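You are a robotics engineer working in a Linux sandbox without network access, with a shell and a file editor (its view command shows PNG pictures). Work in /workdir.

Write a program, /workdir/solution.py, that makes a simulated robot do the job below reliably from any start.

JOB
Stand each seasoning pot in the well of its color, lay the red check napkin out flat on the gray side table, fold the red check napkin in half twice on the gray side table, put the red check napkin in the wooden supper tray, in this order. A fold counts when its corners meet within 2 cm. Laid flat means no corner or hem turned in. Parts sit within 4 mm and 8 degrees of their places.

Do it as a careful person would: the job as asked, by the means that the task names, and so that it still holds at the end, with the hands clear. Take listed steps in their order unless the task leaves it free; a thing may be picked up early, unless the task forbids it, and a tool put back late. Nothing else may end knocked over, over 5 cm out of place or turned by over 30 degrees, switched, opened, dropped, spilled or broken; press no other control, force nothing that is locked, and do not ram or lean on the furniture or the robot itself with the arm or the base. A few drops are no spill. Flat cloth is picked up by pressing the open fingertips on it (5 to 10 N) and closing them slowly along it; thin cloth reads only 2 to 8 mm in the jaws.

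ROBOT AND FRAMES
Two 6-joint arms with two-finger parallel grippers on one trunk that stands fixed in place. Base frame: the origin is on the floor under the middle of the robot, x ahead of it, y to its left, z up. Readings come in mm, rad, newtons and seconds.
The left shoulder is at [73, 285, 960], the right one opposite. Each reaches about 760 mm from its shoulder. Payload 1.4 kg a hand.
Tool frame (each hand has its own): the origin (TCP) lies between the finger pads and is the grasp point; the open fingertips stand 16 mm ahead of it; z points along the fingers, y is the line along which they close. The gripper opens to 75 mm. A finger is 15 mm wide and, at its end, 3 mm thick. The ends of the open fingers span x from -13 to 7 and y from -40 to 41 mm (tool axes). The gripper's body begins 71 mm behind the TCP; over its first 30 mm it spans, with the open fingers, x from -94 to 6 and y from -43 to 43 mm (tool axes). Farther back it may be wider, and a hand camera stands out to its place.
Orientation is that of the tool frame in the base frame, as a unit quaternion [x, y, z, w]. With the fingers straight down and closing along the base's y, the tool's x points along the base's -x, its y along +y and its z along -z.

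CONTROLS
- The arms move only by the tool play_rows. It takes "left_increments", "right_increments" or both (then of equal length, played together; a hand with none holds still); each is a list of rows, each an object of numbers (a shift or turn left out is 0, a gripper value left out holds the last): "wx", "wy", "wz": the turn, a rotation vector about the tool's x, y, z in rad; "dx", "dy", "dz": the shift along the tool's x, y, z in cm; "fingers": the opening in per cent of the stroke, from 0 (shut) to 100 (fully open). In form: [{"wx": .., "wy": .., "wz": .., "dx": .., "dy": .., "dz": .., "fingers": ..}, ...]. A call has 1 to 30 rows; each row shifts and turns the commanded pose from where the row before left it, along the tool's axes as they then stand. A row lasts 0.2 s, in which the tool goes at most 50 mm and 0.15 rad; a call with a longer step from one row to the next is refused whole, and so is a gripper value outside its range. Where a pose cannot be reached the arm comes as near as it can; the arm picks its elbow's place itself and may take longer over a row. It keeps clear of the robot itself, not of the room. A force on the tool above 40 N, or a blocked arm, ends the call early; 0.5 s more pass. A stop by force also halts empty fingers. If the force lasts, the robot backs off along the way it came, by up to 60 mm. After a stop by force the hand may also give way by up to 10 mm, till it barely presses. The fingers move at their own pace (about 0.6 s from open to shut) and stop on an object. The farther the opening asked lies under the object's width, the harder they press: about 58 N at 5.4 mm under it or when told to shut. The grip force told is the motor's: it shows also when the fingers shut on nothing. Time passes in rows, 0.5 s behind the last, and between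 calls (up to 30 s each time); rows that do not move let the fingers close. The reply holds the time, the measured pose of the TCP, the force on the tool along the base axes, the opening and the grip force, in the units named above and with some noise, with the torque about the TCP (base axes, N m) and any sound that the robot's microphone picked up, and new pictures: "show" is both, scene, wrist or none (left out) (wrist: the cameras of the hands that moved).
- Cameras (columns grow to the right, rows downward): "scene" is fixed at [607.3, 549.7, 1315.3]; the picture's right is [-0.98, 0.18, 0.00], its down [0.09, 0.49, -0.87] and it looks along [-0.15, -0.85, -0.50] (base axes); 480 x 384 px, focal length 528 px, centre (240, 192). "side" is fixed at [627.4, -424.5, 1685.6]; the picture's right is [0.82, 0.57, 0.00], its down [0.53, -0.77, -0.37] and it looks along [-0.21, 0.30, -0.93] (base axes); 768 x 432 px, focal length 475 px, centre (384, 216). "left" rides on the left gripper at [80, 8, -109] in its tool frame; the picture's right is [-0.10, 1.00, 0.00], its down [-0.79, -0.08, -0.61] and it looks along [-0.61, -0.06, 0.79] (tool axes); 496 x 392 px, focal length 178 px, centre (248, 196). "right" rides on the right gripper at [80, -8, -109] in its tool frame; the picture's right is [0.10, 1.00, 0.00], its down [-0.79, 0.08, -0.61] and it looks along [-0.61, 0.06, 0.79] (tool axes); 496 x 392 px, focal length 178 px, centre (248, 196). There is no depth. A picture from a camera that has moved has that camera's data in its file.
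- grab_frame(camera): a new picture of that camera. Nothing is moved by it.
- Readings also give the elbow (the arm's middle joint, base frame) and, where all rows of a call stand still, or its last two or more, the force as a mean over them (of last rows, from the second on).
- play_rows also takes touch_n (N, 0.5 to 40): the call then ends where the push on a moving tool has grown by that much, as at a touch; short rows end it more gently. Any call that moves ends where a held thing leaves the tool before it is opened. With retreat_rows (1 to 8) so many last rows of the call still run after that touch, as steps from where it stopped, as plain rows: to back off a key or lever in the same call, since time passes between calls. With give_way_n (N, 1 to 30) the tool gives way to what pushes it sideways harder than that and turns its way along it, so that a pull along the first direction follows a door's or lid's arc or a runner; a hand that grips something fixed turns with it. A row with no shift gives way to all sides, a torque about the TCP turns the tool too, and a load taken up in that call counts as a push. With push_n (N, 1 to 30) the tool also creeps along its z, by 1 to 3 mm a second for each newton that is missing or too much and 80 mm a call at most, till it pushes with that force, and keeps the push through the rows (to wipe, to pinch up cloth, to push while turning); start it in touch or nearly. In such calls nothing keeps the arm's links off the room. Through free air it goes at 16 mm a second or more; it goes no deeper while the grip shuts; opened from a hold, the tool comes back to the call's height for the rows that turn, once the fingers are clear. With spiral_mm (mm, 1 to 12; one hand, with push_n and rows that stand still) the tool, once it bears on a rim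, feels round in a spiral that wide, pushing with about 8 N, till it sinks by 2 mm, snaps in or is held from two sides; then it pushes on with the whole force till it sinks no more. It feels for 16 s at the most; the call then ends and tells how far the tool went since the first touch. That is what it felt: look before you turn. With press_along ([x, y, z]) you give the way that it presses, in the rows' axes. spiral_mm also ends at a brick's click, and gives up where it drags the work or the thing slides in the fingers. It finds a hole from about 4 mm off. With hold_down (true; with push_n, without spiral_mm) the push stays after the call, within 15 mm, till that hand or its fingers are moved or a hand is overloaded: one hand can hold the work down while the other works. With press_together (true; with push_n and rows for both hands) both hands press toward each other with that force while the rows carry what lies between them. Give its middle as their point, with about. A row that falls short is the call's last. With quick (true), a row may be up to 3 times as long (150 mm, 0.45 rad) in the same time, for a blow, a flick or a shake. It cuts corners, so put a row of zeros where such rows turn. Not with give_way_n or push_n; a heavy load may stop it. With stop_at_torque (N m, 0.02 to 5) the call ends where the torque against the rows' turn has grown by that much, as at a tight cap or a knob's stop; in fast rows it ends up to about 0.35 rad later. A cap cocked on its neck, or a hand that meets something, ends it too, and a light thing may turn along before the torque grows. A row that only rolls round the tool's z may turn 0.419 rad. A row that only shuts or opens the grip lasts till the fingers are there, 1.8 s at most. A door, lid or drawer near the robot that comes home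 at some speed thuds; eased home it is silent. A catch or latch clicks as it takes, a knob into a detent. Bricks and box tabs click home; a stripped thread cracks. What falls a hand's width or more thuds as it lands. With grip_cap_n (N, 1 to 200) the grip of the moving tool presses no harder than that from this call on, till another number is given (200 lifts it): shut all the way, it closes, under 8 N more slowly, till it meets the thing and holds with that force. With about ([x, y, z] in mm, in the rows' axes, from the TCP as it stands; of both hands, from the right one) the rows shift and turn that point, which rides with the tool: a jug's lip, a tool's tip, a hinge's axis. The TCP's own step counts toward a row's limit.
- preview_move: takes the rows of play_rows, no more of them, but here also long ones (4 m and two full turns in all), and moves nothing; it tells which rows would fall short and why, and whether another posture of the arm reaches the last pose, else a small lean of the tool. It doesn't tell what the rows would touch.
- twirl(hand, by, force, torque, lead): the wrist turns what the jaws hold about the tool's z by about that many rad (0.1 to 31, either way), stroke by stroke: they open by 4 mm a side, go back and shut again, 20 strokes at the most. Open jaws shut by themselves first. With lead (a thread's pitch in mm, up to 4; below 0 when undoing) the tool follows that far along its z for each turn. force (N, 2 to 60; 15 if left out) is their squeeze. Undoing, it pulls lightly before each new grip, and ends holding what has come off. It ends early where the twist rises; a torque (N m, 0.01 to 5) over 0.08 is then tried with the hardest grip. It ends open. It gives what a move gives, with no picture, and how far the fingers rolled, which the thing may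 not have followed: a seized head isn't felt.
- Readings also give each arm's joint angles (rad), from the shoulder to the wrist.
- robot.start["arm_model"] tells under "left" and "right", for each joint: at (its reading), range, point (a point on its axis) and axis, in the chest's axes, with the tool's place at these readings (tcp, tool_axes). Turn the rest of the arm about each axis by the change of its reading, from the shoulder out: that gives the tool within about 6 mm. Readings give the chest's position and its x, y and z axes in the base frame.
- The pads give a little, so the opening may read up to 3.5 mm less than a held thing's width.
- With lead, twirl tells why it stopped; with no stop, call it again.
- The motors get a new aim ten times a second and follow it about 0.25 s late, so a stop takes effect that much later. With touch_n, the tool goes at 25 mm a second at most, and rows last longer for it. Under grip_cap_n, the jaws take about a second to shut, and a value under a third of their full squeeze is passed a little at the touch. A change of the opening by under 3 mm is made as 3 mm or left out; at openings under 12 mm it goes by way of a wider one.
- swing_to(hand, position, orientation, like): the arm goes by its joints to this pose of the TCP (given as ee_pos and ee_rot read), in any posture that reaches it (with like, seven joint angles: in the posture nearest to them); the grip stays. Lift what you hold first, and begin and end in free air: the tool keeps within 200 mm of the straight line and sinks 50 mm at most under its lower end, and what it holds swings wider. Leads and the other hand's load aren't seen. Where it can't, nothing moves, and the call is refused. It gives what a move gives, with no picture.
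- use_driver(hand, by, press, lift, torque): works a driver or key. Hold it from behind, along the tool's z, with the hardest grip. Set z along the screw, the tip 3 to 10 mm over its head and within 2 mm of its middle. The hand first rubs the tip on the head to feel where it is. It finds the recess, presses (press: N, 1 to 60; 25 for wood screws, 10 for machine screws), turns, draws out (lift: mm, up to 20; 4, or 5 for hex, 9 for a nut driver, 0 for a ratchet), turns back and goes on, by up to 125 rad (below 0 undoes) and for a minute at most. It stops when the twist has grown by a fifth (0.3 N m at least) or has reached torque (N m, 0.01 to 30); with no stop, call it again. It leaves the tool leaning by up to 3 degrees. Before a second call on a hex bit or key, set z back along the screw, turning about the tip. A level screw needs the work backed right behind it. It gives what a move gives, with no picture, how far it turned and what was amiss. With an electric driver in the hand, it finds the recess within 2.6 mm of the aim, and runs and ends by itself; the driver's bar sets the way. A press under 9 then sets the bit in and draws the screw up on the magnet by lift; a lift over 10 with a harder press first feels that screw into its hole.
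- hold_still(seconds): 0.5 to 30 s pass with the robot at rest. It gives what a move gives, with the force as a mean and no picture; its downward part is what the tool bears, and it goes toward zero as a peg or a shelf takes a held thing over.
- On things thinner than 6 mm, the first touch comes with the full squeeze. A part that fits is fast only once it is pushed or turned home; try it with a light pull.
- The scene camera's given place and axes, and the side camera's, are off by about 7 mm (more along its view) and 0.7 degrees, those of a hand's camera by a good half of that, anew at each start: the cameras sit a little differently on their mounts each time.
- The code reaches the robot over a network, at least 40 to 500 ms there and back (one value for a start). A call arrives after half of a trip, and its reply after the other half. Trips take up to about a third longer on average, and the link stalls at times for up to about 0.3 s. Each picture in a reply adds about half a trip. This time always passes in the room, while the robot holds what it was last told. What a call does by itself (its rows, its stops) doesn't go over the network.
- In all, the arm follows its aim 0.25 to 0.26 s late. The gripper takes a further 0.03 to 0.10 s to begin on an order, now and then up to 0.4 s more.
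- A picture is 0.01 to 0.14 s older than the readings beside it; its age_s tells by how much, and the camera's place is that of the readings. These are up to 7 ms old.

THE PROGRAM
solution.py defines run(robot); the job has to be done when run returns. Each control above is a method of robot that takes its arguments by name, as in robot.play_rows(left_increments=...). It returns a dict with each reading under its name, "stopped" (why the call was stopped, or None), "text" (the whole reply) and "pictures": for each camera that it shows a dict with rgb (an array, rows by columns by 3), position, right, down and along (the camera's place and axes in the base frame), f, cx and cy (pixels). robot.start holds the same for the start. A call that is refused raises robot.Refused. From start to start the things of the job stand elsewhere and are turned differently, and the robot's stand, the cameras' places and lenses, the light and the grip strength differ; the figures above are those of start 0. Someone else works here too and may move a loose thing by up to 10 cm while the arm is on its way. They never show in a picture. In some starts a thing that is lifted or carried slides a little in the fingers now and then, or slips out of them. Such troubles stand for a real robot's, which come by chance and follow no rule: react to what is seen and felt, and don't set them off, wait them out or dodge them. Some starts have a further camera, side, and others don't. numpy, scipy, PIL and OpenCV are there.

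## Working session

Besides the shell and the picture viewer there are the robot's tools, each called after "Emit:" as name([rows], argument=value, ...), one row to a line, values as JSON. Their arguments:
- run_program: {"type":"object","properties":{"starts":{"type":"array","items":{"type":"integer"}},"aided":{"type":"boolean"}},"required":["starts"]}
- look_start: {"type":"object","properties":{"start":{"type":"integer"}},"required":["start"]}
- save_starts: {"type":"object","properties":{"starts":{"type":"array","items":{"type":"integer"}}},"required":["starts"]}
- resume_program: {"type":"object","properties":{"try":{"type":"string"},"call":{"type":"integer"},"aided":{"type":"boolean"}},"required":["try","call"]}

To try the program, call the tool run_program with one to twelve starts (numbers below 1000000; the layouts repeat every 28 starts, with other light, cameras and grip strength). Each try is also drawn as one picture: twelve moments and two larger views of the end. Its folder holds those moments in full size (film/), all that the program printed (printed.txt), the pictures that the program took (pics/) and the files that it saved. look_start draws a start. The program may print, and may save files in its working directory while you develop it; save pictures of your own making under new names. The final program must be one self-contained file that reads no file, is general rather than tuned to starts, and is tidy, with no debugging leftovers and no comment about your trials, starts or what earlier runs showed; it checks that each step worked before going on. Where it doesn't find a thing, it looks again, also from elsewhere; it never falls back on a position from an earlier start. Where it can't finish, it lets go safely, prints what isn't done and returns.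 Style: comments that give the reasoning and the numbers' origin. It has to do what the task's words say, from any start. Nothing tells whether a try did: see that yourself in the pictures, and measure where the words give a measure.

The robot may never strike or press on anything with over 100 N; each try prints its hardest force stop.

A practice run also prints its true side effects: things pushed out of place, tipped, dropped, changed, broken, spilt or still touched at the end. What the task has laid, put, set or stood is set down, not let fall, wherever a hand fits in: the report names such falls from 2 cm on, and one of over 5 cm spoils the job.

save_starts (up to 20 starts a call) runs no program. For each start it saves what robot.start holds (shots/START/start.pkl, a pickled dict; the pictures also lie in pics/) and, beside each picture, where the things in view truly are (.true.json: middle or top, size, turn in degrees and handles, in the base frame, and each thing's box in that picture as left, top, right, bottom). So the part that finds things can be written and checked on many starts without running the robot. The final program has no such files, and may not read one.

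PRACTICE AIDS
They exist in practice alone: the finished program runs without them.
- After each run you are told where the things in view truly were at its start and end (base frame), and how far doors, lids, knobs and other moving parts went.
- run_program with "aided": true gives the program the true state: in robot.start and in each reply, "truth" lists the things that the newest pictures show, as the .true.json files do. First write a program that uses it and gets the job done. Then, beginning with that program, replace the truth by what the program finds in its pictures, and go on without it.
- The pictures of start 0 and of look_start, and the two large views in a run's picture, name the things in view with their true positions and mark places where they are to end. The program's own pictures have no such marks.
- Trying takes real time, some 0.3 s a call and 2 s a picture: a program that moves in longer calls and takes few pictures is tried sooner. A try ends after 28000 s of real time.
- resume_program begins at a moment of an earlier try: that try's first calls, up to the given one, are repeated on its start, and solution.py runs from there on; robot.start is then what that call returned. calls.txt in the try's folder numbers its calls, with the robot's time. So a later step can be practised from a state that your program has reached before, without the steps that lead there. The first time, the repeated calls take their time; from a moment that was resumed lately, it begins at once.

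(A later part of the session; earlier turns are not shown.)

View /workdir/v.png

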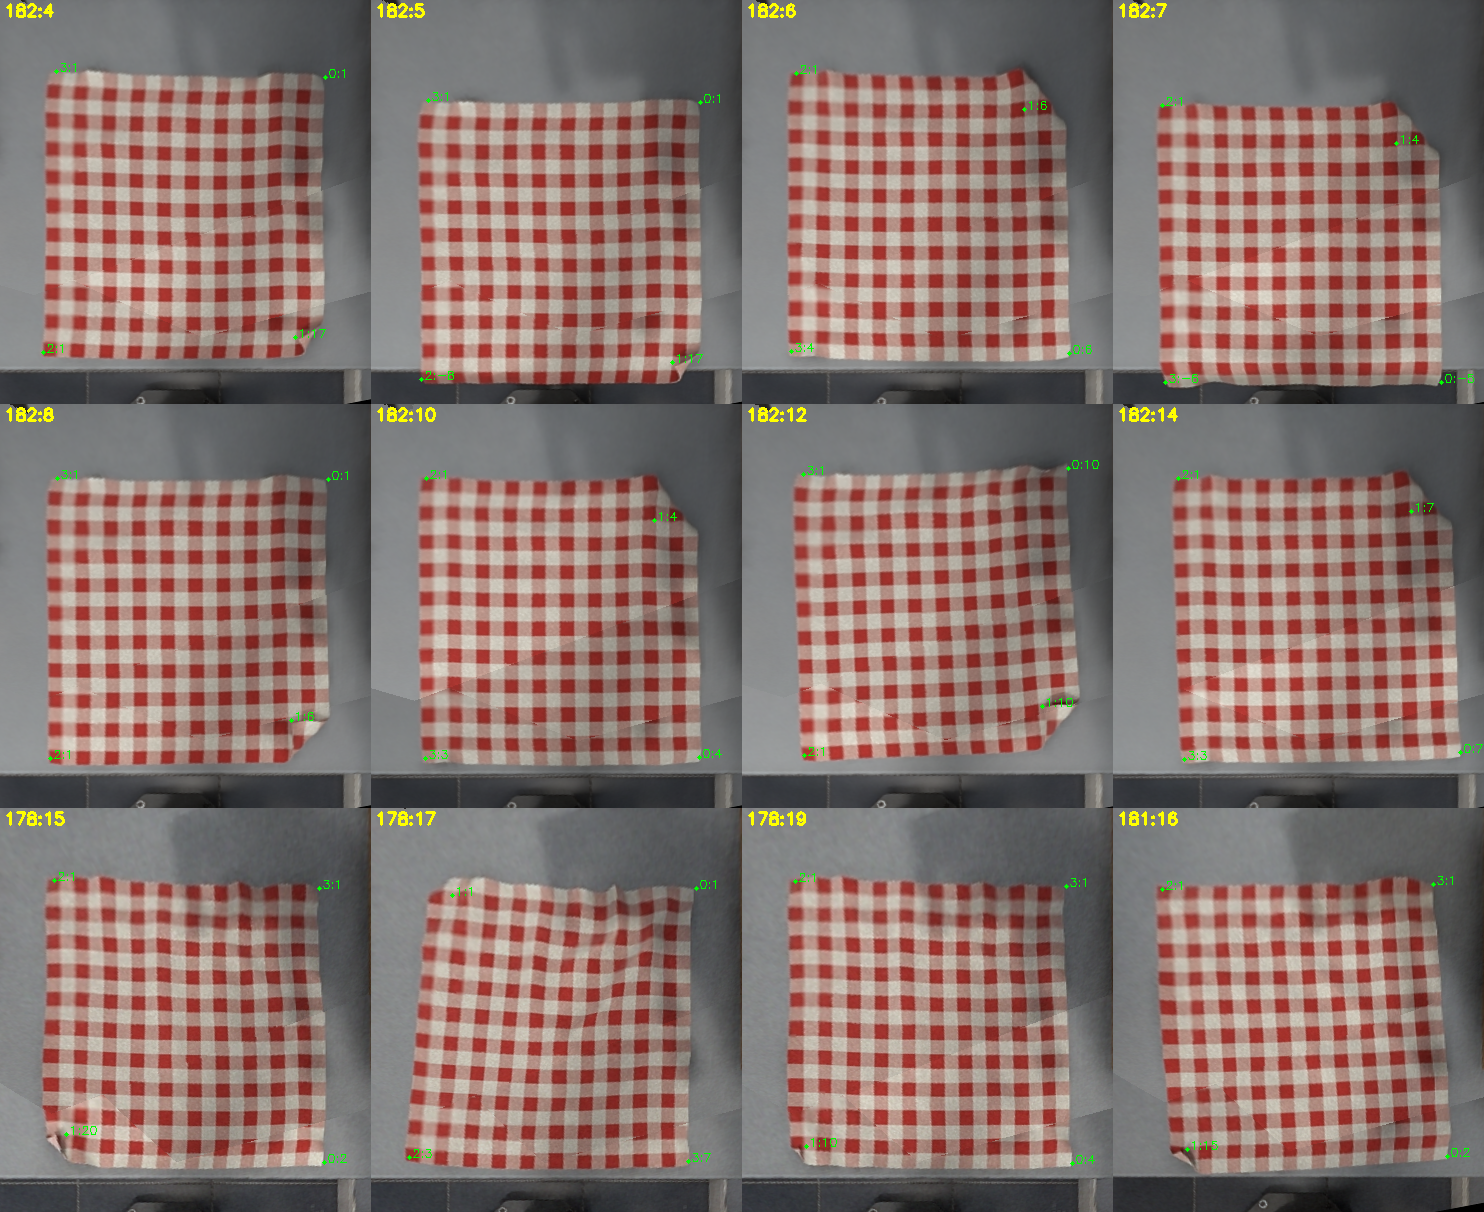

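```bash
cd /workdir/dev; python3 t85.py 128 0.95 183:7 183:9 183:11 183:13 187:12 186:22 178:11 185:15 176:19 184:9 177:18 177:22
```

```text
(no output)
```

View /workdir/v.png

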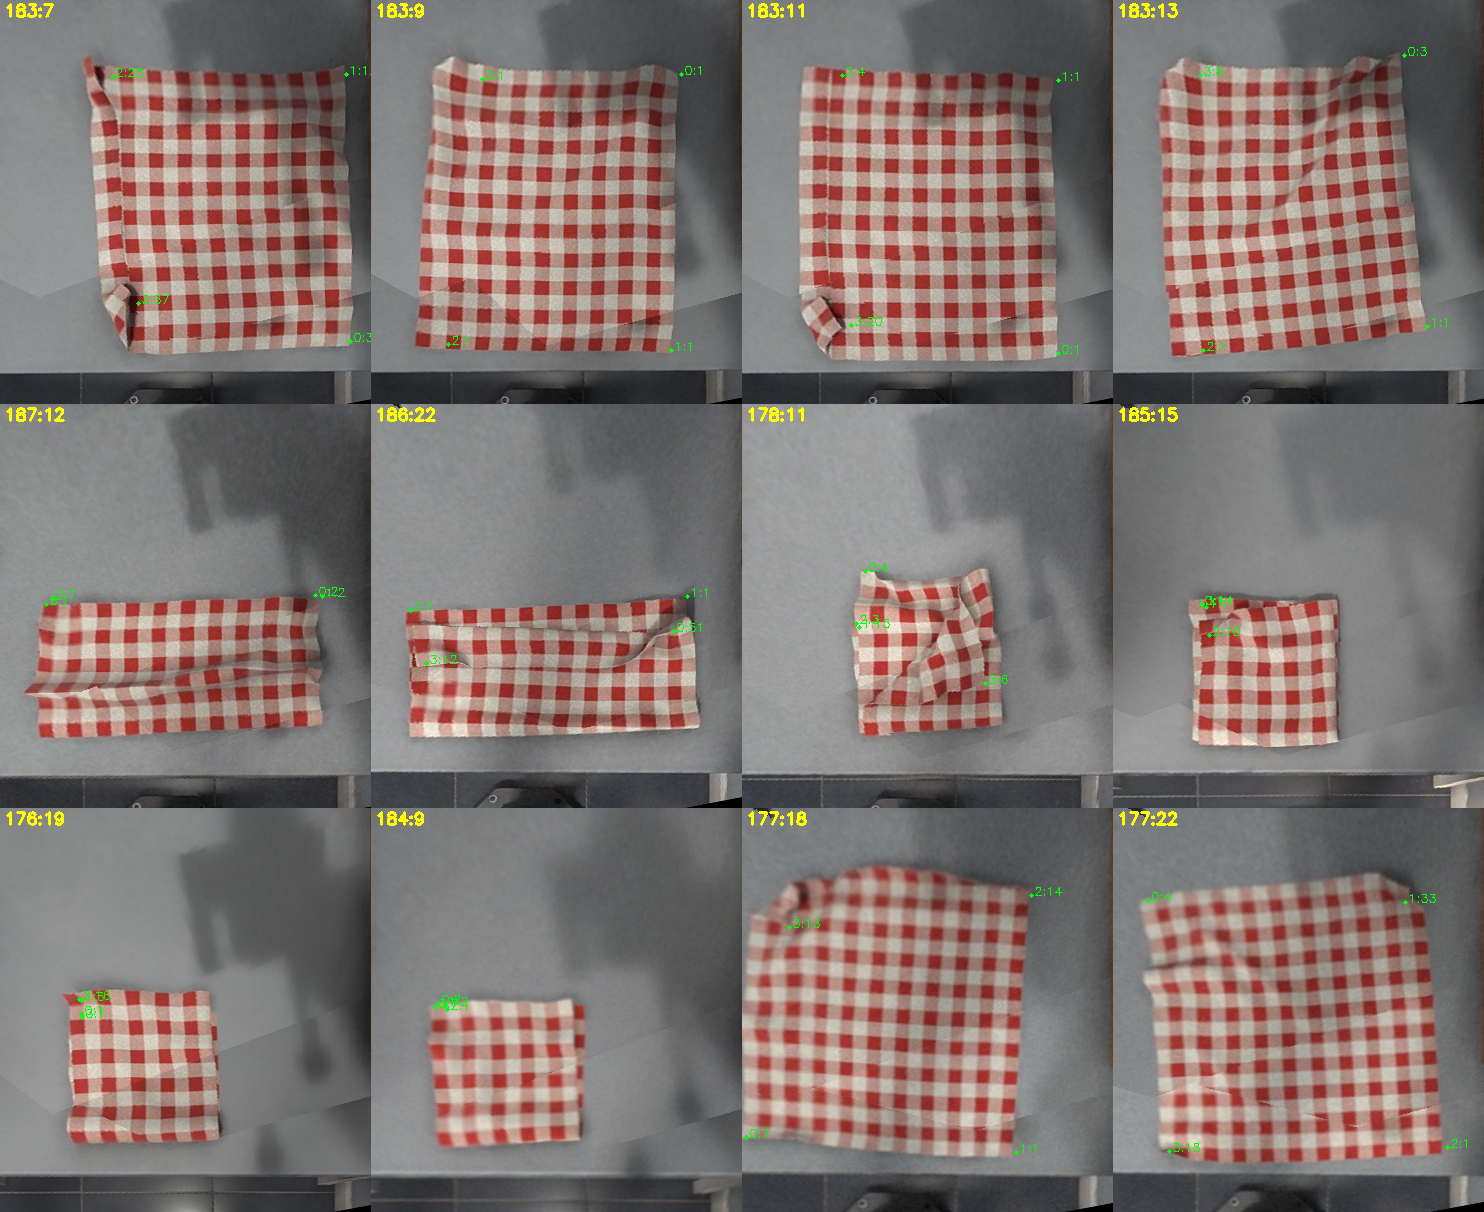

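```bash
cd /workdir; for s in 176 177 178 179 180 184 185 186 187; do echo == $s; grep -E "^   (errors|combed [lr]|down|far)|TROUBLE" runs/128_start$s/log.txt | grep -A3 -B2 errors | sed -e 's/array//g; s/\[\[.*//' | tr -s ' ' | tr '\n' ' ' | sed 's/ far left/\nfar left/g' | cut -c1-420; echo; done; cat dev/t83.py
```

```text
== 176

far left [-79.6 441. 743. ] 0.04275003884417037  far right [-84.7 191.3 743. ] 0.01356595281586081  errors {'left': ([-0.5, 0. , -1.8]), 'right': ([-1.3, 2.3, -1.7])} [(-76, 25), (93, 28)]  down w 1.9 1.5 tips [-115.5 440.6 10.2] [-111.6 186.7 8.7]   combed left 37  combed right 37 -- 
far left [-79.6 440.2 743. ] 0.02226485828283845  far right [-79.8 190.7 743. ] 0.02256364288963925  errors {'left': ([ 0.2, -1.4, -2.8]), 'right': ([-2.5, 1. , -0.5])} [(-76, 25), (93, 28)]  down w 1.9 1.5 tips [-116.9 440.4 7.1] [-106.4 184.8 9.2]   combed left 37  combed right 37 
far left [-94.9 406.4 743. ] 0.012939849158109362  errors {'left': ([-0.5, 0. , -3. ]), 'right': ([-2.9, 0.4, -1.7])} [(-87, 40), (86, 40)]  down w 2.6 2.2 tips [-122. 408.5 9.5] [-115.1 305.6 8.2]   combed left 37  combed right 37 

== 177

far left [-84.8 433.8 743. ] 0.06030990471664319  far right [-82.6 177.7 743. ] 0.008628799288594785  errors {'left': ([-0. , 1.3, -2.8]), 'right': ([-2., -3., -1.])} [(-72, 31), (89, 25)]  down w 1.5 1.7 tips [-121.5 427.5 10. ] [-107. 177.3 10.2]   combed left 37  combed right 37 

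== 178

far left [-80.9 422.2 743. ] 0.0323370092224932  far right [-80.8 181.4 743. ] 0.051412160706744585  errors {'left': ([-0.9, -0.2, -0.7]), 'right': ([ 0.5, 0.4, -0.8])} [(-80, 40), (94, 28)]  down w 1.7 1.7 tips [-118.8 424.3 10. ] [-106.2 174.5 8.8]   combed left 37  combed right 37 
far left [-100.3 369.8 743. ] 0.04896571348874617  errors {'left': ([-1.2, 0.4, -1.5]), 'right': ([ 0.8, -0.5, 0.1])} [(-78, 46), (80, 40)]  down w 2.1 2.7 tips [-127.7 373.2 9.9] [-124.4 273.2 13.5]   combed left 37  combed right 37 

== 179

far left [-78.7 442.4 743. ] 0.01794127110585025  far right [-79.8 189.5 743. ] 0.00633653663549406  errors {'left': ([-0.2, -0.8, -2.8]), 'right': ([-1.9, -1.1, -1.4])} [(-88, 11), (84, 30)]  down w 1.6 1.6 tips [-116.3 440.7 8.3] [-105.2 185.8 10.3]   combed left 37  combed right 37 
far left [-79.8 417.7 743. ] 0.033135973829917016  errors {'left': ([-0.6, -0.6, -2.5]), 'right': ([-0.1, -0.3, -0.6])} [(-97, 22), (76, 52)]  down w 2.1 2.1 tips [-107. 420.1 10.1] [-106.4 313.6 12.7]   combed left 37  combed right 37 

== 180

far left [-66.5 427.8 743. ] 0.1327187925031221  far right [-79.3 186.2 743. ] 0.03835824854345805  errors {'left': ([-2.2, 0.1, -0.8]), 'right': ([-2. , -0.7, -1. ])} [(-85, 14), (84, 30)]  down w 1.5 1.5 tips [-106. 427.1 11. ] [-104.1 181.5 10. ]   combed left 32  combed right 37 
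far left [-82.5 387.6 743. ] 0.029535926056636137  errors {'left': ([-0.2, 0.9, -1.2]), 'right': ([-1.1, -0.9, -0.7])} [(-81, 19), (63, 56)]  down w 2.0 2.4 tips [-110.4 389.4 12.1] [-111.1 285.6 8.7]   combed left 32  combed right 37 

== 184

far left [-86. 461.2 743. ] 0.04654916950742906  far right [-78.5 216.1 743. ] 0.023561547164321874  errors {'left': ([-0.8, 1.2, -2.8]), 'right': ([-0.2, -0.6, -3.3])} [(-80, 19), (93, 28)]  down w 1.6 1.8 tips [-122.7 465.8 8.1] [-102.9 209. 9.7]   combed left 37  combed right 32 
far left [-86.5 412.7 743. ] 0.04585437178224145  errors {'left': ([-1.9, -1. , -0. ]), 'right': ([ 0.2, -1.3, -1.2])} [(-84, 47), (83, 47)]  down w 2.1 2.1 tips [-111.5 416.4 9.3] [-110.4 309.7 11.9]   combed left 37  combed right 37 

== 185

far left [-79.4 445.9 743. ] 0.020463123898233182  far right [-74. 193.6 743. ] 0.007091534538110896  errors {'left': ([ 0.3, -1.2, -2.3]), 'right': ([-2.4, 0.1, -0.4])} [(-88, 11), (82, 35)]  down w 1.8 1.8 tips [-116.5 446.1 8. ] [-98.7 189.1 10.7]   combed left 37  combed right 37 
far left [-85. 399.9 743. ] 0.011593837901014259  errors {'left': ([ 0.1, 0.5, -2.5]), 'right': ([1.1, 0.6, 0.5])} [(-83, 47), (80, 40)]  down w 2.4 2.2 tips [-114.7 399.9 11. ] [-111.6 300. 10.8]   combed left 32  combed right 37 

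== 186

far left [-84.5 438.7 743. ] 0.010615639840863925  far right [-84.6 188.5 743. ] 0.02258550197009155  errors {'left': ([-2.8, -0.1, -1.9]), 'right': ([ 0.6, -1.2, -0.5])} [(-76, 25), (89, 25)]  down w 1.7 2.0 tips [-125. 439.5 8.5] [-109.5 182.8 9.8]   combed left 37  combed right 32 -- 
far left [-88.6 447.5 743. ] 0.019652397249544772  far right [-77.6 193.1 743. ] 0.04000350547446144  errors {'left': ([-0.3, 1.6, -3. ]), 'right': ([-2.1, -0. , 0.2])} [(-80, 19), (93, 28)]  down w 1.7 1.7 tips [-125.5 444.9 8.1] [-104.8 189.6 8.8]   combed left 32  combed right 37 

== 187

far left [-75.5 444. 743. ] 0.0428757721617762  far right [-77.5 192.3 743. ] 0.019295288365881045  errors {'left': ([-0.6, -0.5, -1.7]), 'right': ([-0.2, -0. , -0.8])} [(-80, 19), (94, 28)]  down w 1.7 1.7 tips [-114.6 443. 8.5] [-102. 187.2 9.6]   combed left 37  combed right 37 

from lib import *
for s in sys.argv[2:]:
    d=f'/workdir/runs/{sys.argv[1]}_start{s}';last={}
    for f in sorted(glob.glob(d+'/views/*.pkl')):
        v=load_view(f)
        for n,t in v.truth.items():
            if 'tray' in n or 'pot' in n:
                c=np.array(t['centre'],float)
                if n in last and np.linalg.norm(c-last[n])>2.5: print(s,f.split('/')[-1],n,last[n],c)
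                last[n]=c
```

```bash
cd /workdir; for s in 176 184 177; do echo == $s; grep -B14 TROUBLE runs/128_start$s/log.txt | grep -v align | cut -c1-220; done; grep -n "" runs/128_start179/calls.txt | awk -F: '$1>590' | cut -c1-120 | head -40
```

```text
== 176
   combed w 13.6 14.3 tips [-86.3 409.1  33.6] [-78.6 305.   32.1] [[-88, 424, 1], [-75, 424, 6], [-74, 426, 16], [-93, 423, 1]]
   pressed w 0.0 0.0 tips [-100.4  416.7    1.5] [-97.3 299.5   4.4] [[-87, 424, 1], [-72, 424, 5], [-75, 425, 17], [-91, 423, 0]]
   patted w 0.0 0.0 tips [-100.2  416.2   17.1] [-93.2 298.   16.5] [[-88, 424, 1], [-74, 424, 6], [-73, 426, 16], [-92, 423, 1]]
NAP op19 view 142 [[-90, 424, 741], [-76, 424, 746], [-75, 426, 756], [-94, 423, 741]] 0.27 758.0 sides [4, 15, 10, 24] t 1693.0 real 2136 call 0
GAP 2 24 20
STATE open 0.27 [90] folds 2 area 0.28 steps 0 None
   options [(600, 'Pe', 2), (261, 'Sp', 3), (256, 'Sp', -1), (251, 'Sp', 4), (191, 'Sp', 3), (183, 'Sp', 92), (168, 'Sp', 91)] best 513 whim 0
OP peel
   pressed left [-69.3 408.8] (-73, 28) [-0.8 -1.  -3.2] tilts [-0.2] [-0.05, 0.26, -0.03]
   pinched [-0.9  0.9 -0.8] w 1.9 t 1719.8
   pressed right [-72.3 312.6] (92, 44) [0.2 2.2 0.8] tilts [0.3 0. ] [-0.03, 0.21, 0.04]
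   pinched [0.5 3.7 2.6] w 4.1 t 1745.4
TROUBLE the left hand has no way to [602.  26. 764.]
== 184
   combed left 37
   combed right 37
   combed w 14.0 14.0 tips [-76.3 417.3  33.1] [-73.7 308.8  32.5] [[-81, 438, 2], [-82, 430, 2], [-86, 428, 1], [-85, 441, 7]]
NAP op9 view 97 [[-81, 438, 742], [-83, 430, 742], [-87, 428, 741], [-85, 441, 747]] 0.26 756.0 sides [7, 8, 5, 14] t 838.6 real 1097 call 0
GAP 2 14 19
STATE open 0.26 [83] folds 2 area 0.26 steps 0 None
   options [(600, 'Pe', 2), (263, 'Sp', 4), (263, 'Sp', 4), (257, 'Sp', 1), (245, 'Sp', 3), (193, 'Sp', 4), (159, 'Sp', 91)] best 528 whim 0
OP peel
   pressed left [-95.3 419.7] (-88, 28) [-0.3  0.3 -3.2] tilts [-0.3 -0.1] [0.04, 0.18, -0.06]
   pinched [-1.   0.4 -0.3] w 3.6 t 862.3
   pressed right [-89.1 322.4] (92, 44) [ 0.2  1.3 -0. ] tilts [-0.1] [0.01, 0.14, 0.0]
   pinched [2.  3.5 2. ] w 3.6 t 882.8
TROUBLE the left hand has no way to [603.  26. 764.]
== 177
   tilt -21 0 73
   low w 74.9 75.0 tips [-232.9  438.2   -7. ] [-235.7  192.5   -7.6] [[-272, 454, -3], [-269, 172, -6], [27, 168, 4], [12, 458, 1]]
   shut w 1.7 1.7 tips [-247.9  439.1    7.5] [-252.   191.3    7.6] [[-253, 455, 28], [-255, 174, 28], [25, 166, 4], [12, 458, 1]]
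   apex w 1.7 1.7 tips [-231.5  439.1  144. ] [-231.   192.4  142.8] [[-229, 457, 164], [-227, 178, 169], [-77, 163, 4], [-90, 450, 1]]
   far left [-84.8 433.8 743. ] 0.06030990471664319
   far right [-82.6 177.7 743. ] 0.008628799288594785
   over w 1.5 1.7 tips [-126.6  429.5   31.8] [-109.5  179.8   29.9] [[-122, 453, 48], [-94, 172, 58], [-75, 162, 4], [-90, 450, 1]]
   errors {'left': array([-0. ,  1.3, -2.8]), 'right': array([-2., -3., -1.])} [(-72, 31), (89, 25)]
   down w 1.5 1.7 tips [-121.5  427.5   10. ] [-107.   177.3   10.2] [[-123, 449, 28], [-91, 170, 38], [-75, 162, 5], [-87, 451, 1]]
   combed left 37
   combed right 37
   combed w 13.7 13.7 tips [-86.6 432.9  31.6] [-72.5 175.2  35.1] [[-75, 425, 39], [-72, 157, 5], [-74, 162, 3], [-86, 450, 1]]
   pressed w 1.1 0.0 tips [-103.   437.     3.3] [-84.9 167.2   2.2] [[-94, 425, 14], [-70, 161, 3], [-74, 162, 2], [-80, 451, 1]]
   patted w 1.1 0.0 tips [-100.6  438.6   17.2] [-86.2 166.1  19.3] [[-92, 428, 27], [-70, 161, 5], [-74, 162, 3], [-79, 451, 1]]
TROUBLE the left hand has no way to [436. -27. 805.]
591:591 1168.1 s grab_frame
592:592 1169.8 s play_rows
593:593 1176.8 s play_rows
594:594 1178.8 s play_rows
595:595 1179.2 s grab_frame
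596:596 1180.8 s play_rows
597:597 1182.2 s play_rows
598:598 1184.0 s play_rows
599:599 1185.2 s play_rows
600:600 1188.4 s play_rows
601:601 1189.8 s play_rows
602:602 1192.6 s play_rows
603:603 1193.1 s grab_frame
604:604 1196.2 s play_rows
605:605 1198.7 s play_rows
606:606 1199.1 s grab_frame
607:607 1201.2 s play_rows
608:608 1201.7 s grab_frame
609:609 1203.6 s play_rows
610:610 1204.0 s grab_frame
611:611 1207.2 s play_rows
612:612 1210.4 s play_rows
613:613 1213.1 s play_rows
614:614 1213.5 s grab_frame
615:615 1215.2 s play_rows
616:616 1215.6 s grab_frame
617:617 1218.5 s play_rows
```

```bash
cd /workdir; cat src/80_fold.py; cat src/85_napkin.py; cat src/90_run.py
```

```text
# --------------------------------------------------------- folding the napkin
# The ways of the fingertips (x, height, tilt of the fingers towards the robot). Going up, they draw the
# far end within reach. Going down, x counts from that end, and the last stretch is steep, so that
# the lower half is not dragged along.
FOLD_RISE = ((-256, 60, -15), (-260, 158, -5), (-232, 138, 0))
FOLD_DESCENT = ((-100, 88, 15), (-60, 52, 28), (-40, 26, 38), (-35, 6, 40))
FAR_END = -88.0
# Where each hand aims (x, y), counted from the far end: these cancel the mean misses of the corners.
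# In the second fold the inner layer has the shorter way round the crease, and gains 11 mm on the outer one.
# The first fold leaves that layer half of this behind, which is to its right. The second one lays
# the upper half a little too far, since the pinch that draws the napkin into the tray takes some of it back.
FOLD_AIMS = {1: {"left": (-2, -2), "right": (11, -2)}, 2: {"left": (9, 4), "right": (9, 4)}}
STRIP_MIDDLE, SQUARE_MIDDLE = (-112, 340), (-82, 317)


class Folding(Sheet):
    """A sheet whose near end is to be laid on its far one."""

    def __init__(self, rig, sight):
        super().__init__(rig, sight)
        self.insets["right"] -= 5   # it takes the hem that much farther in than it is told to

    def onward(self, rig, points, push):
        return carrying(rig, on_line(rig, points, push), FOLD_RISE) + carrying(rig, on_line(rig, points, FAR_END), FOLD_DESCENT, True)

    def far_end(self, rig):
        """Where each hand has to go to meet the far end. Each looks for itself, which cancels most of its errors."""
        ends, tips = self.abreast(CHECK * CHECKS), on_line(rig, {hand: tip(rig, hand) for hand in SIDE}, FAR_END)
        number, shifts = 1 if self.half_width > 7 else 2, {}
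        for hand in SIDE if number == 1 else ["left"]:   # the second fold has all corners on the left
            shift, misfit = self.sight.shift_in(rig.look(hand), ends[hand], tips[hand] - ends[hand], 28)
            LOG('   far', hand, within(rig.room, ends[hand] + shift), misfit)
            if misfit < 0.2:
                shifts[hand] = shift
        ends = {hand: within(rig.room, end + shifts.get(hand, shifts.get(OTHER[hand], tips[hand] - end))) for hand, end in ends.items()}
        # The hands keep their distance, and take up the slack of 3 per cent that a hem has on the table.
        apart = {hand: sign * 1.03 * span(rig) / 2 for hand, sign in SIDE.items()}
        middle = np.mean([ends[hand][1] - apart[hand] for hand in shifts or SIDE])
        return {hand: place(rig.room, at(FOLD_AIMS[number][hand], 0) + [ends[hand][0], middle + apart[hand], CLOTH_Z]) for hand in SIDE}

    def carry(self, rig, way):
        """Carry the near end over to the far one."""
        follow(rig, way[:len(FOLD_RISE)], step=12)
        DEBUG_SYM(rig, 'apex')
        way = held_way(rig, carrying(rig, self.far_end(rig), FOLD_DESCENT, True), 20) or way[len(FOLD_RISE):]
        follow(rig, way[:-1], step=10)
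        DEBUG_SYM(rig, 'over')
        errors = {hand: way[-2][hand][0] - rig.tool(hand)[0] for hand in SIDE}
        LOG('   errors', errors, [ANGLES(R) for p, R in way[-1].values()])
        follow(rig, [{hand: (p + errors[hand], R) for hand, (p, R) in way[-1].items()}], step=6)
        DEBUG_SYM(rig, 'down')
        laid = {hand: rig.goal(hand) for hand in SIDE}
        comb_out(rig)
        self.pat(rig, laid)

    def pat(self, rig, laid):
        """The corners beside the fingers may still stand up. Shut fingertips that come down at a slant lay them forward."""
        rig.rise(SIDE, 18, step=12)
        DEBUG_SYM(rig, 'combed')
        way = [{hand: (p + rot_z(rig.room[2]) @ [x, SIDE[hand] * y, z], R) for hand, (p, R) in laid.items()}
               for x, y, z in ((12, 0, 30), (2, 2, 16), (23, 8, -9), (23, 8, 10))]
        if all(rig.slack(hand, pose) > 0 and rig.clearance(hand, pose, 14) > 0 for poses in way for hand, pose in poses.items()):
            rig.go(paths(way[:1]), step=15, opening=0)
            follow(rig, way[1:3], step=7)
            DEBUG_SYM(rig, 'pressed')
            follow(rig, way[3:], step=7)
            DEBUG_SYM(rig, 'patted')


def fold(rig, sight, two_layers):
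    """One step towards the next fold. False if it cannot be made. One layer reads 1.5 to 1.9 in the fingers, and two mostly more."""
    scooping = Scooping(rig, Folding(rig, sight), 1.95 * two_layers)
    return scooping.plan() < BARRED and scooping.run()


def swivel(rig, sight, lines, margin, turn, goal):
    """Slide the napkin by its ends in one of the directions `lines`. False if that is out of reach."""
    inner = on_table(rig, sight.xy[cv2.erode(sight.cloth, disc(int(margin * 4 / 3)), borderValue=0) > 0])
    pairs = [{hand: at(inner[(SIDE[hand] * inner @ towards(line)[:2]).argmax()], CLOTH_Z) for hand in SIDE}
             for line in lines if len(inner)]
    way = cheapest(slide_way(rig, pins, at(sight.points.mean(0), CLOTH_Z), turn, place(rig.room, at(goal, CLOTH_Z))) for pins in pairs)
    return way and slide(rig, way)


def turn_strip(rig, sight):
    """Bring the once folded napkin's length in line with the table's depth, by its leading corners."""
    patch = sight.patches[0]
    middle, left = patch.frame(90)
    lengthwise = left if patch.steps_across(left) > 13 else -patch.frame(0)[1]
    line = bearing(lengthwise @ patch.around(middle, 5)[1]) % 360
    LOG('OP turn', round(line))
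    return swivel(rig, sight, [line + 45, line + 25], 34, 180 + np.degrees(rig.room[2]) - line, STRIP_MIDDLE)


def turn_square(rig, sight, turn):
    """Turn the folded napkin under the open fingertips of one hand."""
    hand, centre, goal = "right", at(sight.points.mean(0), CLOTH_Z + 6), place(rig.room, at(SQUARE_MIDDLE, CLOTH_Z + 6))
    ways = [[tip_pose(centre + s * (goal - centre), aim(first + s * turn, lean)) for s in np.linspace(0, 1, 10)]
            for first in range(-150, 60, 10) for lean in (3, 10, 18)]
    way = max(ways, key=lambda way: min(min(rig.slack(hand, pose), rig.clearance(hand, pose) / 60, 0.4) for pose in way) + way[0][1][2, 2] * -1)
    LOG('OP spin', turn, ANGLES(way[0][1]), min(rig.slack(hand, pose) for pose in way))
    rig.travel(hand, (way[0][0] + 70 * UP, way[0][1]), opening=72)
    touch(rig, hand, centre, way[0][1], 72, 5)
    sunk = way[0][0][2] - rig.tool(hand)[0][2] + 5
    rig.move({hand: [(way[0][0] + 12 * UP, way[0][1])]}, step=10)
    follow(rig, [{hand: (p - sunk * UP, R)} for p, R in way], step=9)
    withdraw(rig, [hand])
    return True


def to_tray(rig, sight, out, bite=35.0):
    """Take the folded napkin by the middle of its last crease, which faces `out`, and draw it over the rim into the tray.
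    It stays low, so that its layers keep their hold on each other."""
    hand, opening, centre = "right", bite + 10, at(sight.points.mean(0), CLOTH_Z + 1)
    start = centre + (sight.reach(centre, out) - bite + opening / 2) * out
    (x, y, _), first = within(rig.cal.tray, start), bearing(out) - np.degrees(rig.cal.tray[2])
    # Each step has x, y, height, the way that the crease faces and the fingers' tilt.
    steps = [(x + 10, y - 10, 12, first, 12), (BAY[0] - 15, 230, 12, -45, 25), (BAY[0] + 8, 195, 15, -70, 25)]
    steps += [(BAY[0] + more, y, z, -90, tilt) for more, y, z, tilt in
              ((8, 165, 26, 25), (5, 135, 43, 25), (0, 70, 43, 25), (0, 0, 30, 25))]

    def plan_to(end):
        stations = [Station({hand: place(rig.cal.tray, [x, y, CLOTH_Z + z])},
                            rot_z(np.radians(heading) + rig.cal.tray[2]) @ rot_y(np.radians(tilt)) @ rot_z(np.pi / 2), 5)
                    for x, y, z, heading, tilt in steps + [(BAY[0], end + 12, 19, -90, 18), (BAY[0], end, 12, -90, 18)]]
        return plan_way(rig, [Station({hand: start}, rot_z(np.radians(bearing(out) + 90)), 100, {hand: 50 * UP})] + stations, opening)

    # The napkin trails the fingers by 140 mm, and its end has to come off the compartment's wall.
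    plan = plan_to(-68) or plan_to(-56)
    LOG('OP tray', x, y, first, plan and (round(plan[0]), within(rig.cal.tray, plan[1][-1][hand][0]).round(), [ANGLES(p[hand][1]) for p in plan[1]]))
    if not plan:
        return False
    R = plan[1][0][hand][1]
    rig.travel(hand, tip_pose(start + 70 * UP, R), opening=opening)
    touch(rig, hand, start, R, opening, 6)
    shut(rig, [hand], 8, 6, still=-np.sign(R[:, 1] @ out))   # the inner finger would draw the top layer along
    LOG('   w', rig.opening(hand))
    DEBUG_SYM(rig, 'pinched')
    taken = holds_cloth(rig, hand)
    if taken:
        follow(rig, plan[1][1:2], step=12)   # once it is off the table, the hand knows its command again
        follow(rig, plan[1][2:], step=12)
    DEBUG_SYM(rig, 'in')
    let_go(rig, [hand], 24)
    return taken


def survey_bay(rig):
    """The tray's large compartment, and the table up to a hand's width before it."""
    poses = [rig.vantage("right", place(rig.cal.tray, BAY + offset), 950, heading, 5) for offset, heading in (([0, 50, 0], 10), ([20, -20, 0], 0))]
    rig.grip({"right": 75})
    views = [rig.look_from("right", pose) for pose in poses if pose]
    rig.park("right")
    return Sight(views, *(place(rig.cal.tray, BAY + corner) for corner in ([-112, -125, 0], [125, 190, 0])), TRAY_FLOOR_Z + 5)


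def lies_in_bay(rig, sight):
    """The tray's wood and shadows blur the outline, and the pinch has left a ridge, so this asks less than on the table."""
    inside = abs(within(rig.cal.tray, np.c_[sight.points, 0 * sight.points[:, 0]]) - BAY)[:, :2] < BAY_HALF + 5
    LOG('   bay', len(sight.patches[0].nodes) if sight.patches else 0, round(sight.share, 3), inside.all(1).mean().round(3))
    return bool(sight.patches) and len(sight.patches[0].nodes) > 44 and 0.21 < sight.share < 0.335 and inside.all(1).mean() > 0.95


# ------------------------------------------------------------------- the job
PATIENCE = 11       # steps without a new fold after which the napkin is spread afresh; a failed one counts twice
TIME_LIMIT = 5000   # s


class Napkin:
    """The napkin's way from the heap into the tray. Each step begins with a new look, which also checks the step before."""

    def __init__(self, rig):
        self.rig, self.spreader = rig, Spreader(rig)
        self.folds = None    # since it was last seen lying flat; None if it has to be spread
        self.steps = 0       # since `folds` last changed
        self.crease = None   # the bearing that the second crease should have

    def judge(self, sight):
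        folds = count_folds(sight)
        if lies_flat(sight):
            folds = 0
        elif self.folds is None or folds not in (self.folds, self.folds + 1):
            folds = None
        elif folds > self.folds and DEBUG_GAP(self.rig, folds, overhang(sight, folds)) > 11 + 8 * ramp(self.rig.reading["t"] / TIME_LIMIT, 0.5, 0.9):
            folds = None   # less is asked when there is little time to do it again
        self.steps = self.steps + 1 if folds == self.folds else 0
        self.folds = folds if self.steps < PATIENCE else None
        if self.folds == 2:
            self.crease = bearing(side_facing(sight, self.crease if self.steps else 180))
        if count_folds(sight) and self.steps == 0:
            self.spreader = Spreader(self.rig)

    def step(self):
        """True once it lies folded in the tray."""
        rig = self.rig
        sight = survey_cloth(rig)
        DEBUG_STATE(rig, self, sight)
        if not sight.checked or sight.share < 0.08:
            sight = survey_bay(rig)
            DEBUG_STATE(rig, self, sight, 'bay')
            if self.folds == 2 and lies_in_bay(rig, sight):
                return True
            self.folds = None
            if not (sight.checked and fetch(rig, sight)):
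                raise Trouble("the napkin is not to be seen, or out of reach")
            return False
        self.judge(sight)
        DEBUG_JUDGED(rig, self, sight)
        if self.folds is None:
            self.spreader.step(sight)
        elif not self.advance(sight):
            self.steps += 1
            self.spreader.patience -= 2
            self.folds = self.folds or None   # a missed hem may have been turned in
        return False

    def advance(self, sight):
        """False if the next step could not be made."""
        rig, patch = self.rig, sight.patches[0]
        if self.folds < 2:
            lengthwise = patch.steps_across(patch.frame(0)[1]) > 13
            return fold(rig, sight, self.folds == 1 and self.steps < 4) if lengthwise else turn_strip(rig, sight)
        # The hand draws the napkin by its crease, so that has to face the tray.
        facing = wrap(self.crease - np.degrees(rig.cal.tray[2]))
        if -110 < facing < -32 and self.steps != 5:
            return to_tray(rig, sight, towards(self.crease))
        self.crease += 0.65 * wrap(-45 - facing)   # it follows the hand by 40 to 90 per cent
        return turn_square(rig, sight, wrap(-45 - facing))


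def stow_napkin(rig):
    napkin, troubles, free = Napkin(rig), 0, True
    while rig.reading["t"] < TIME_LIMIT and troubles < 6 and not DEBUG_LATE(napkin):
        try:
            if not free:
                set_down(rig)
                free = True
            if napkin.step():
                return
            troubles = max(troubles - 0.5, 0)
        except (Trouble, rig.robot.Refused) as trouble:
            DEBUG_TROUBLE(trouble)
            troubles, free = troubles + 1, False
            napkin.steps += 1
    raise Trouble("the napkin is not " + {None: "laid flat", 0: "folded", 1: "folded twice", 2: "in the tray"}[napkin.folds])


def attempt(rig, step, *arguments):
    """Do a step. Returns a list with what has kept it from being done, if anything has."""
    try:
        step(rig, *arguments)
        return []
    except (Trouble, rig.robot.Refused) as trouble:
        return [str(trouble)]


def run(robot):
    rig = Rig(robot)
    undone = attempt(rig, Rig.calibrate)
    if undone:
        print("Not done: nothing has been moved, because", undone[0])
        return
    for todo in (COLOURS, [], []):
        undone = attempt(rig, seat_pots, todo)
        if not undone:
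            break
        attempt(rig, free_pot_hand)
    # The pots come first; but the napkin can also be done without them, if the hand has come free.
    if holds_pot(rig) and rig.handled:
        undone.append("the napkin has not been touched")
    else:
        undone = attempt(rig, stow_napkin)
        if undone:
            attempt(rig, set_down)
        undone += attempt(rig, seat_pots, [])   # the work beside them may have unseated one
        attempt(rig, free_pot_hand)
    attempt(rig, Rig.park_both)
    print("Not done: " + "; ".join(undone) if undone else "Done: the pots are in their wells, and the folded napkin is in the tray.")
```

```bash
cd /workdir; cat dev/e61.py; cat dev/cloth3.py; ls -d */ | tail -30; grep -n "" 128_start179/calls.txt 2>/dev/null | sed -n 575,615p; find . -maxdepth 2 -name "128_*"
```

```text
LIMIT = 2200
HIST = []
def DEBUG_SYM(rig, tag):
    if tag == 'up': return
    c = within(rig.room, TRUE(rig) + [3, 0, 0]) - [0, 0, 740]
    LOG('  ', tag, 'w', rig.opening('left'), rig.opening('right'), 'tips', *[within(rig.room, tip(rig, h)) - [0, 0, 740] for h in SIDE], c.round().astype(int).tolist())
    if tag in ('down', 'shut'): rig.look('left'); rig.look('right')
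def DEBUG_STATE(rig, napkin, sight, tag=None):
    rig.corners = None; d = CORN(rig, tag or 'op%d' % len(HIST))
    if tag: HIST.append(f'BAY{d} {count_folds(sight)} {lies_in_bay(rig, sight) if sight.share else None}')
def DEBUG_JUDGED(rig, napkin, sight):
    c = rig.corners; f = napkin.folds
    if c is None: HIST.append('?'); return
    d = np.sort(np.linalg.norm(c[:, None] - c[None], axis=2)[np.triu_indices(4, 1)])
    kind, value = {None: ('open', rig.open), 0: ('flat', d[0]), 1: ('strip', d[1]), 2: ('square', d[5])}[f]
    HIST.append(f'{kind[:2]}{value:.0f}' if f is not None else str(value)); LOG('STATE', kind, value, [len(p.nodes) for p in sight.patches][:3], 'folds', count_folds(sight), 'area', round(sight.share, 2), 'steps', napkin.steps, napkin.crease and round(napkin.crease))
def DEBUG_GAP(rig, folds, over):
    c = rig.corners; d = np.sort(np.linalg.norm(c[:, None] - c[None], axis=2)[np.triu_indices(4, 1)])
    gap = d[1] if folds == 1 else d[5]
    LOG('GAP', folds, round(gap), round(over))
    HIST.append(f'G{folds}:{gap:.0f}/{over:.0f}')
    return over - 8
def DEBUG_LATE(napkin): return time.time() - T0 > LIMIT + 700 * (napkin.folds is not None)
def DEBUG_TROUBLE(e): LOG('TROUBLE', e); HIST.append('(' + str(e)[:30] + ')')
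def run(robot):
    rig = dev_start(robot)
    try: stow_napkin(rig); HIST.append('DONE')
    except Trouble as e: HIST.append('END ' + str(e))
    print(*HIST)


def W(rig, x, y, z): return place(rig.room, [x, y, z])
def NAP(rig, tag=''):
    t = {t['name']: t for t in LAST_TRUTH[0] or [] if 'centre' in t}.get('red check napkin')
    if t is None: LOG('   NAP', tag, None); return
    c = np.array(t['own_corners'], float); rig.corners = c; rig.open = t.get('lies_open') or 0
    LOG('NAP', tag, 'view', _n[0], (c - at(rig.room, 0)).round().astype(int).tolist(), t.get('lies_open'), t.get('top_z'), 'sides', np.linalg.norm(c - np.roll(c, 1, 0), axis=1).round().astype(int).tolist(), 't', rig.reading['t'], 'real', round(time.time() - T0), 'call', _calls[0])
    return c
def DEBUG_LOOK(rig, tag):
    rig.look('scene'); NAP(rig, tag)
_calls = [0]
def dev_start(robot):
    rig = dev_rig(robot)
    if robot.start['t'] == 0:
        try: seat_pots(rig, COLOURS)
        except Trouble as e: print('POTS', e)
        rig.park('right')
        pickle.dump((rig.cal.state, rig.cal.cov, rig.fixed), open(f'/workdir/cache/{START}.pkl', 'wb'))
    rig.handled = None; rig.grip({'right': 75}, grip_cap_n=200)
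    LOG('CLOTH'); return rig

def CORN(rig, tag):
    c = NAP(rig, tag)
    if c is None: return 'none'
    D = np.linalg.norm(c[:, None] - c[None], axis=2); d = np.sort(D[np.triu_indices(4, 1)])
    return d.round().astype(int).tolist()
def FLAT(rig):
    c = rig.corners
    return rig.open > 0.95 and np.linalg.norm(c - np.roll(c, 1, 0), axis=1).min() > 281
def NEXT(specs):
    f = '/workdir/cache/counter'; k = int(open(f).read()); open(f, 'w').write(str(k + 1)); LOG('SPEC', k); return specs[k % len(specs)]
def TRUE(rig, hand='scene'):
    g = rig.robot.grab_frame(camera=hand)
    return np.array([t for t in g['truth'] if t['name'] == 'red check napkin'][0]['own_corners'], float)
def edge_pinch(rig, hand, edge, inw, R, d, newtons):
    opening = d + 14
    p = edge + (d - opening / 2) * inw
    rig.travel(hand, tip_pose(p + 50 * UP, R), opening=opening)
    touch(rig, hand, p, R, opening, newtons)
    s = np.sign(R[:, 1] @ inw); n = 4
    press_cloth(rig, hand, [{"fingers": f / .75, 'dy': s * opening / n / 20} for f in np.linspace(opening, 0, n + 1)[1:]], newtons)
    p = at(tip(rig, hand), CLOTH_Z); rig.move({hand: [tip_pose(p + 8 * UP, R)]}, step=10)
    LOG('   edge', hand, rig.opening(hand), p - edge); rig.look(hand)
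    return p
__pycache__/
cache/
dev/
pics/
runs/
shots/
src/
start0/
./runs/128_start185
./runs/128_start184
./runs/128_start176
./runs/128_start182
./runs/128_start179
./runs/128_start181
./runs/128_start177
./runs/128_start187
./runs/128_start180
./runs/128_start183
./runs/128_start178
./runs/128_start186
```

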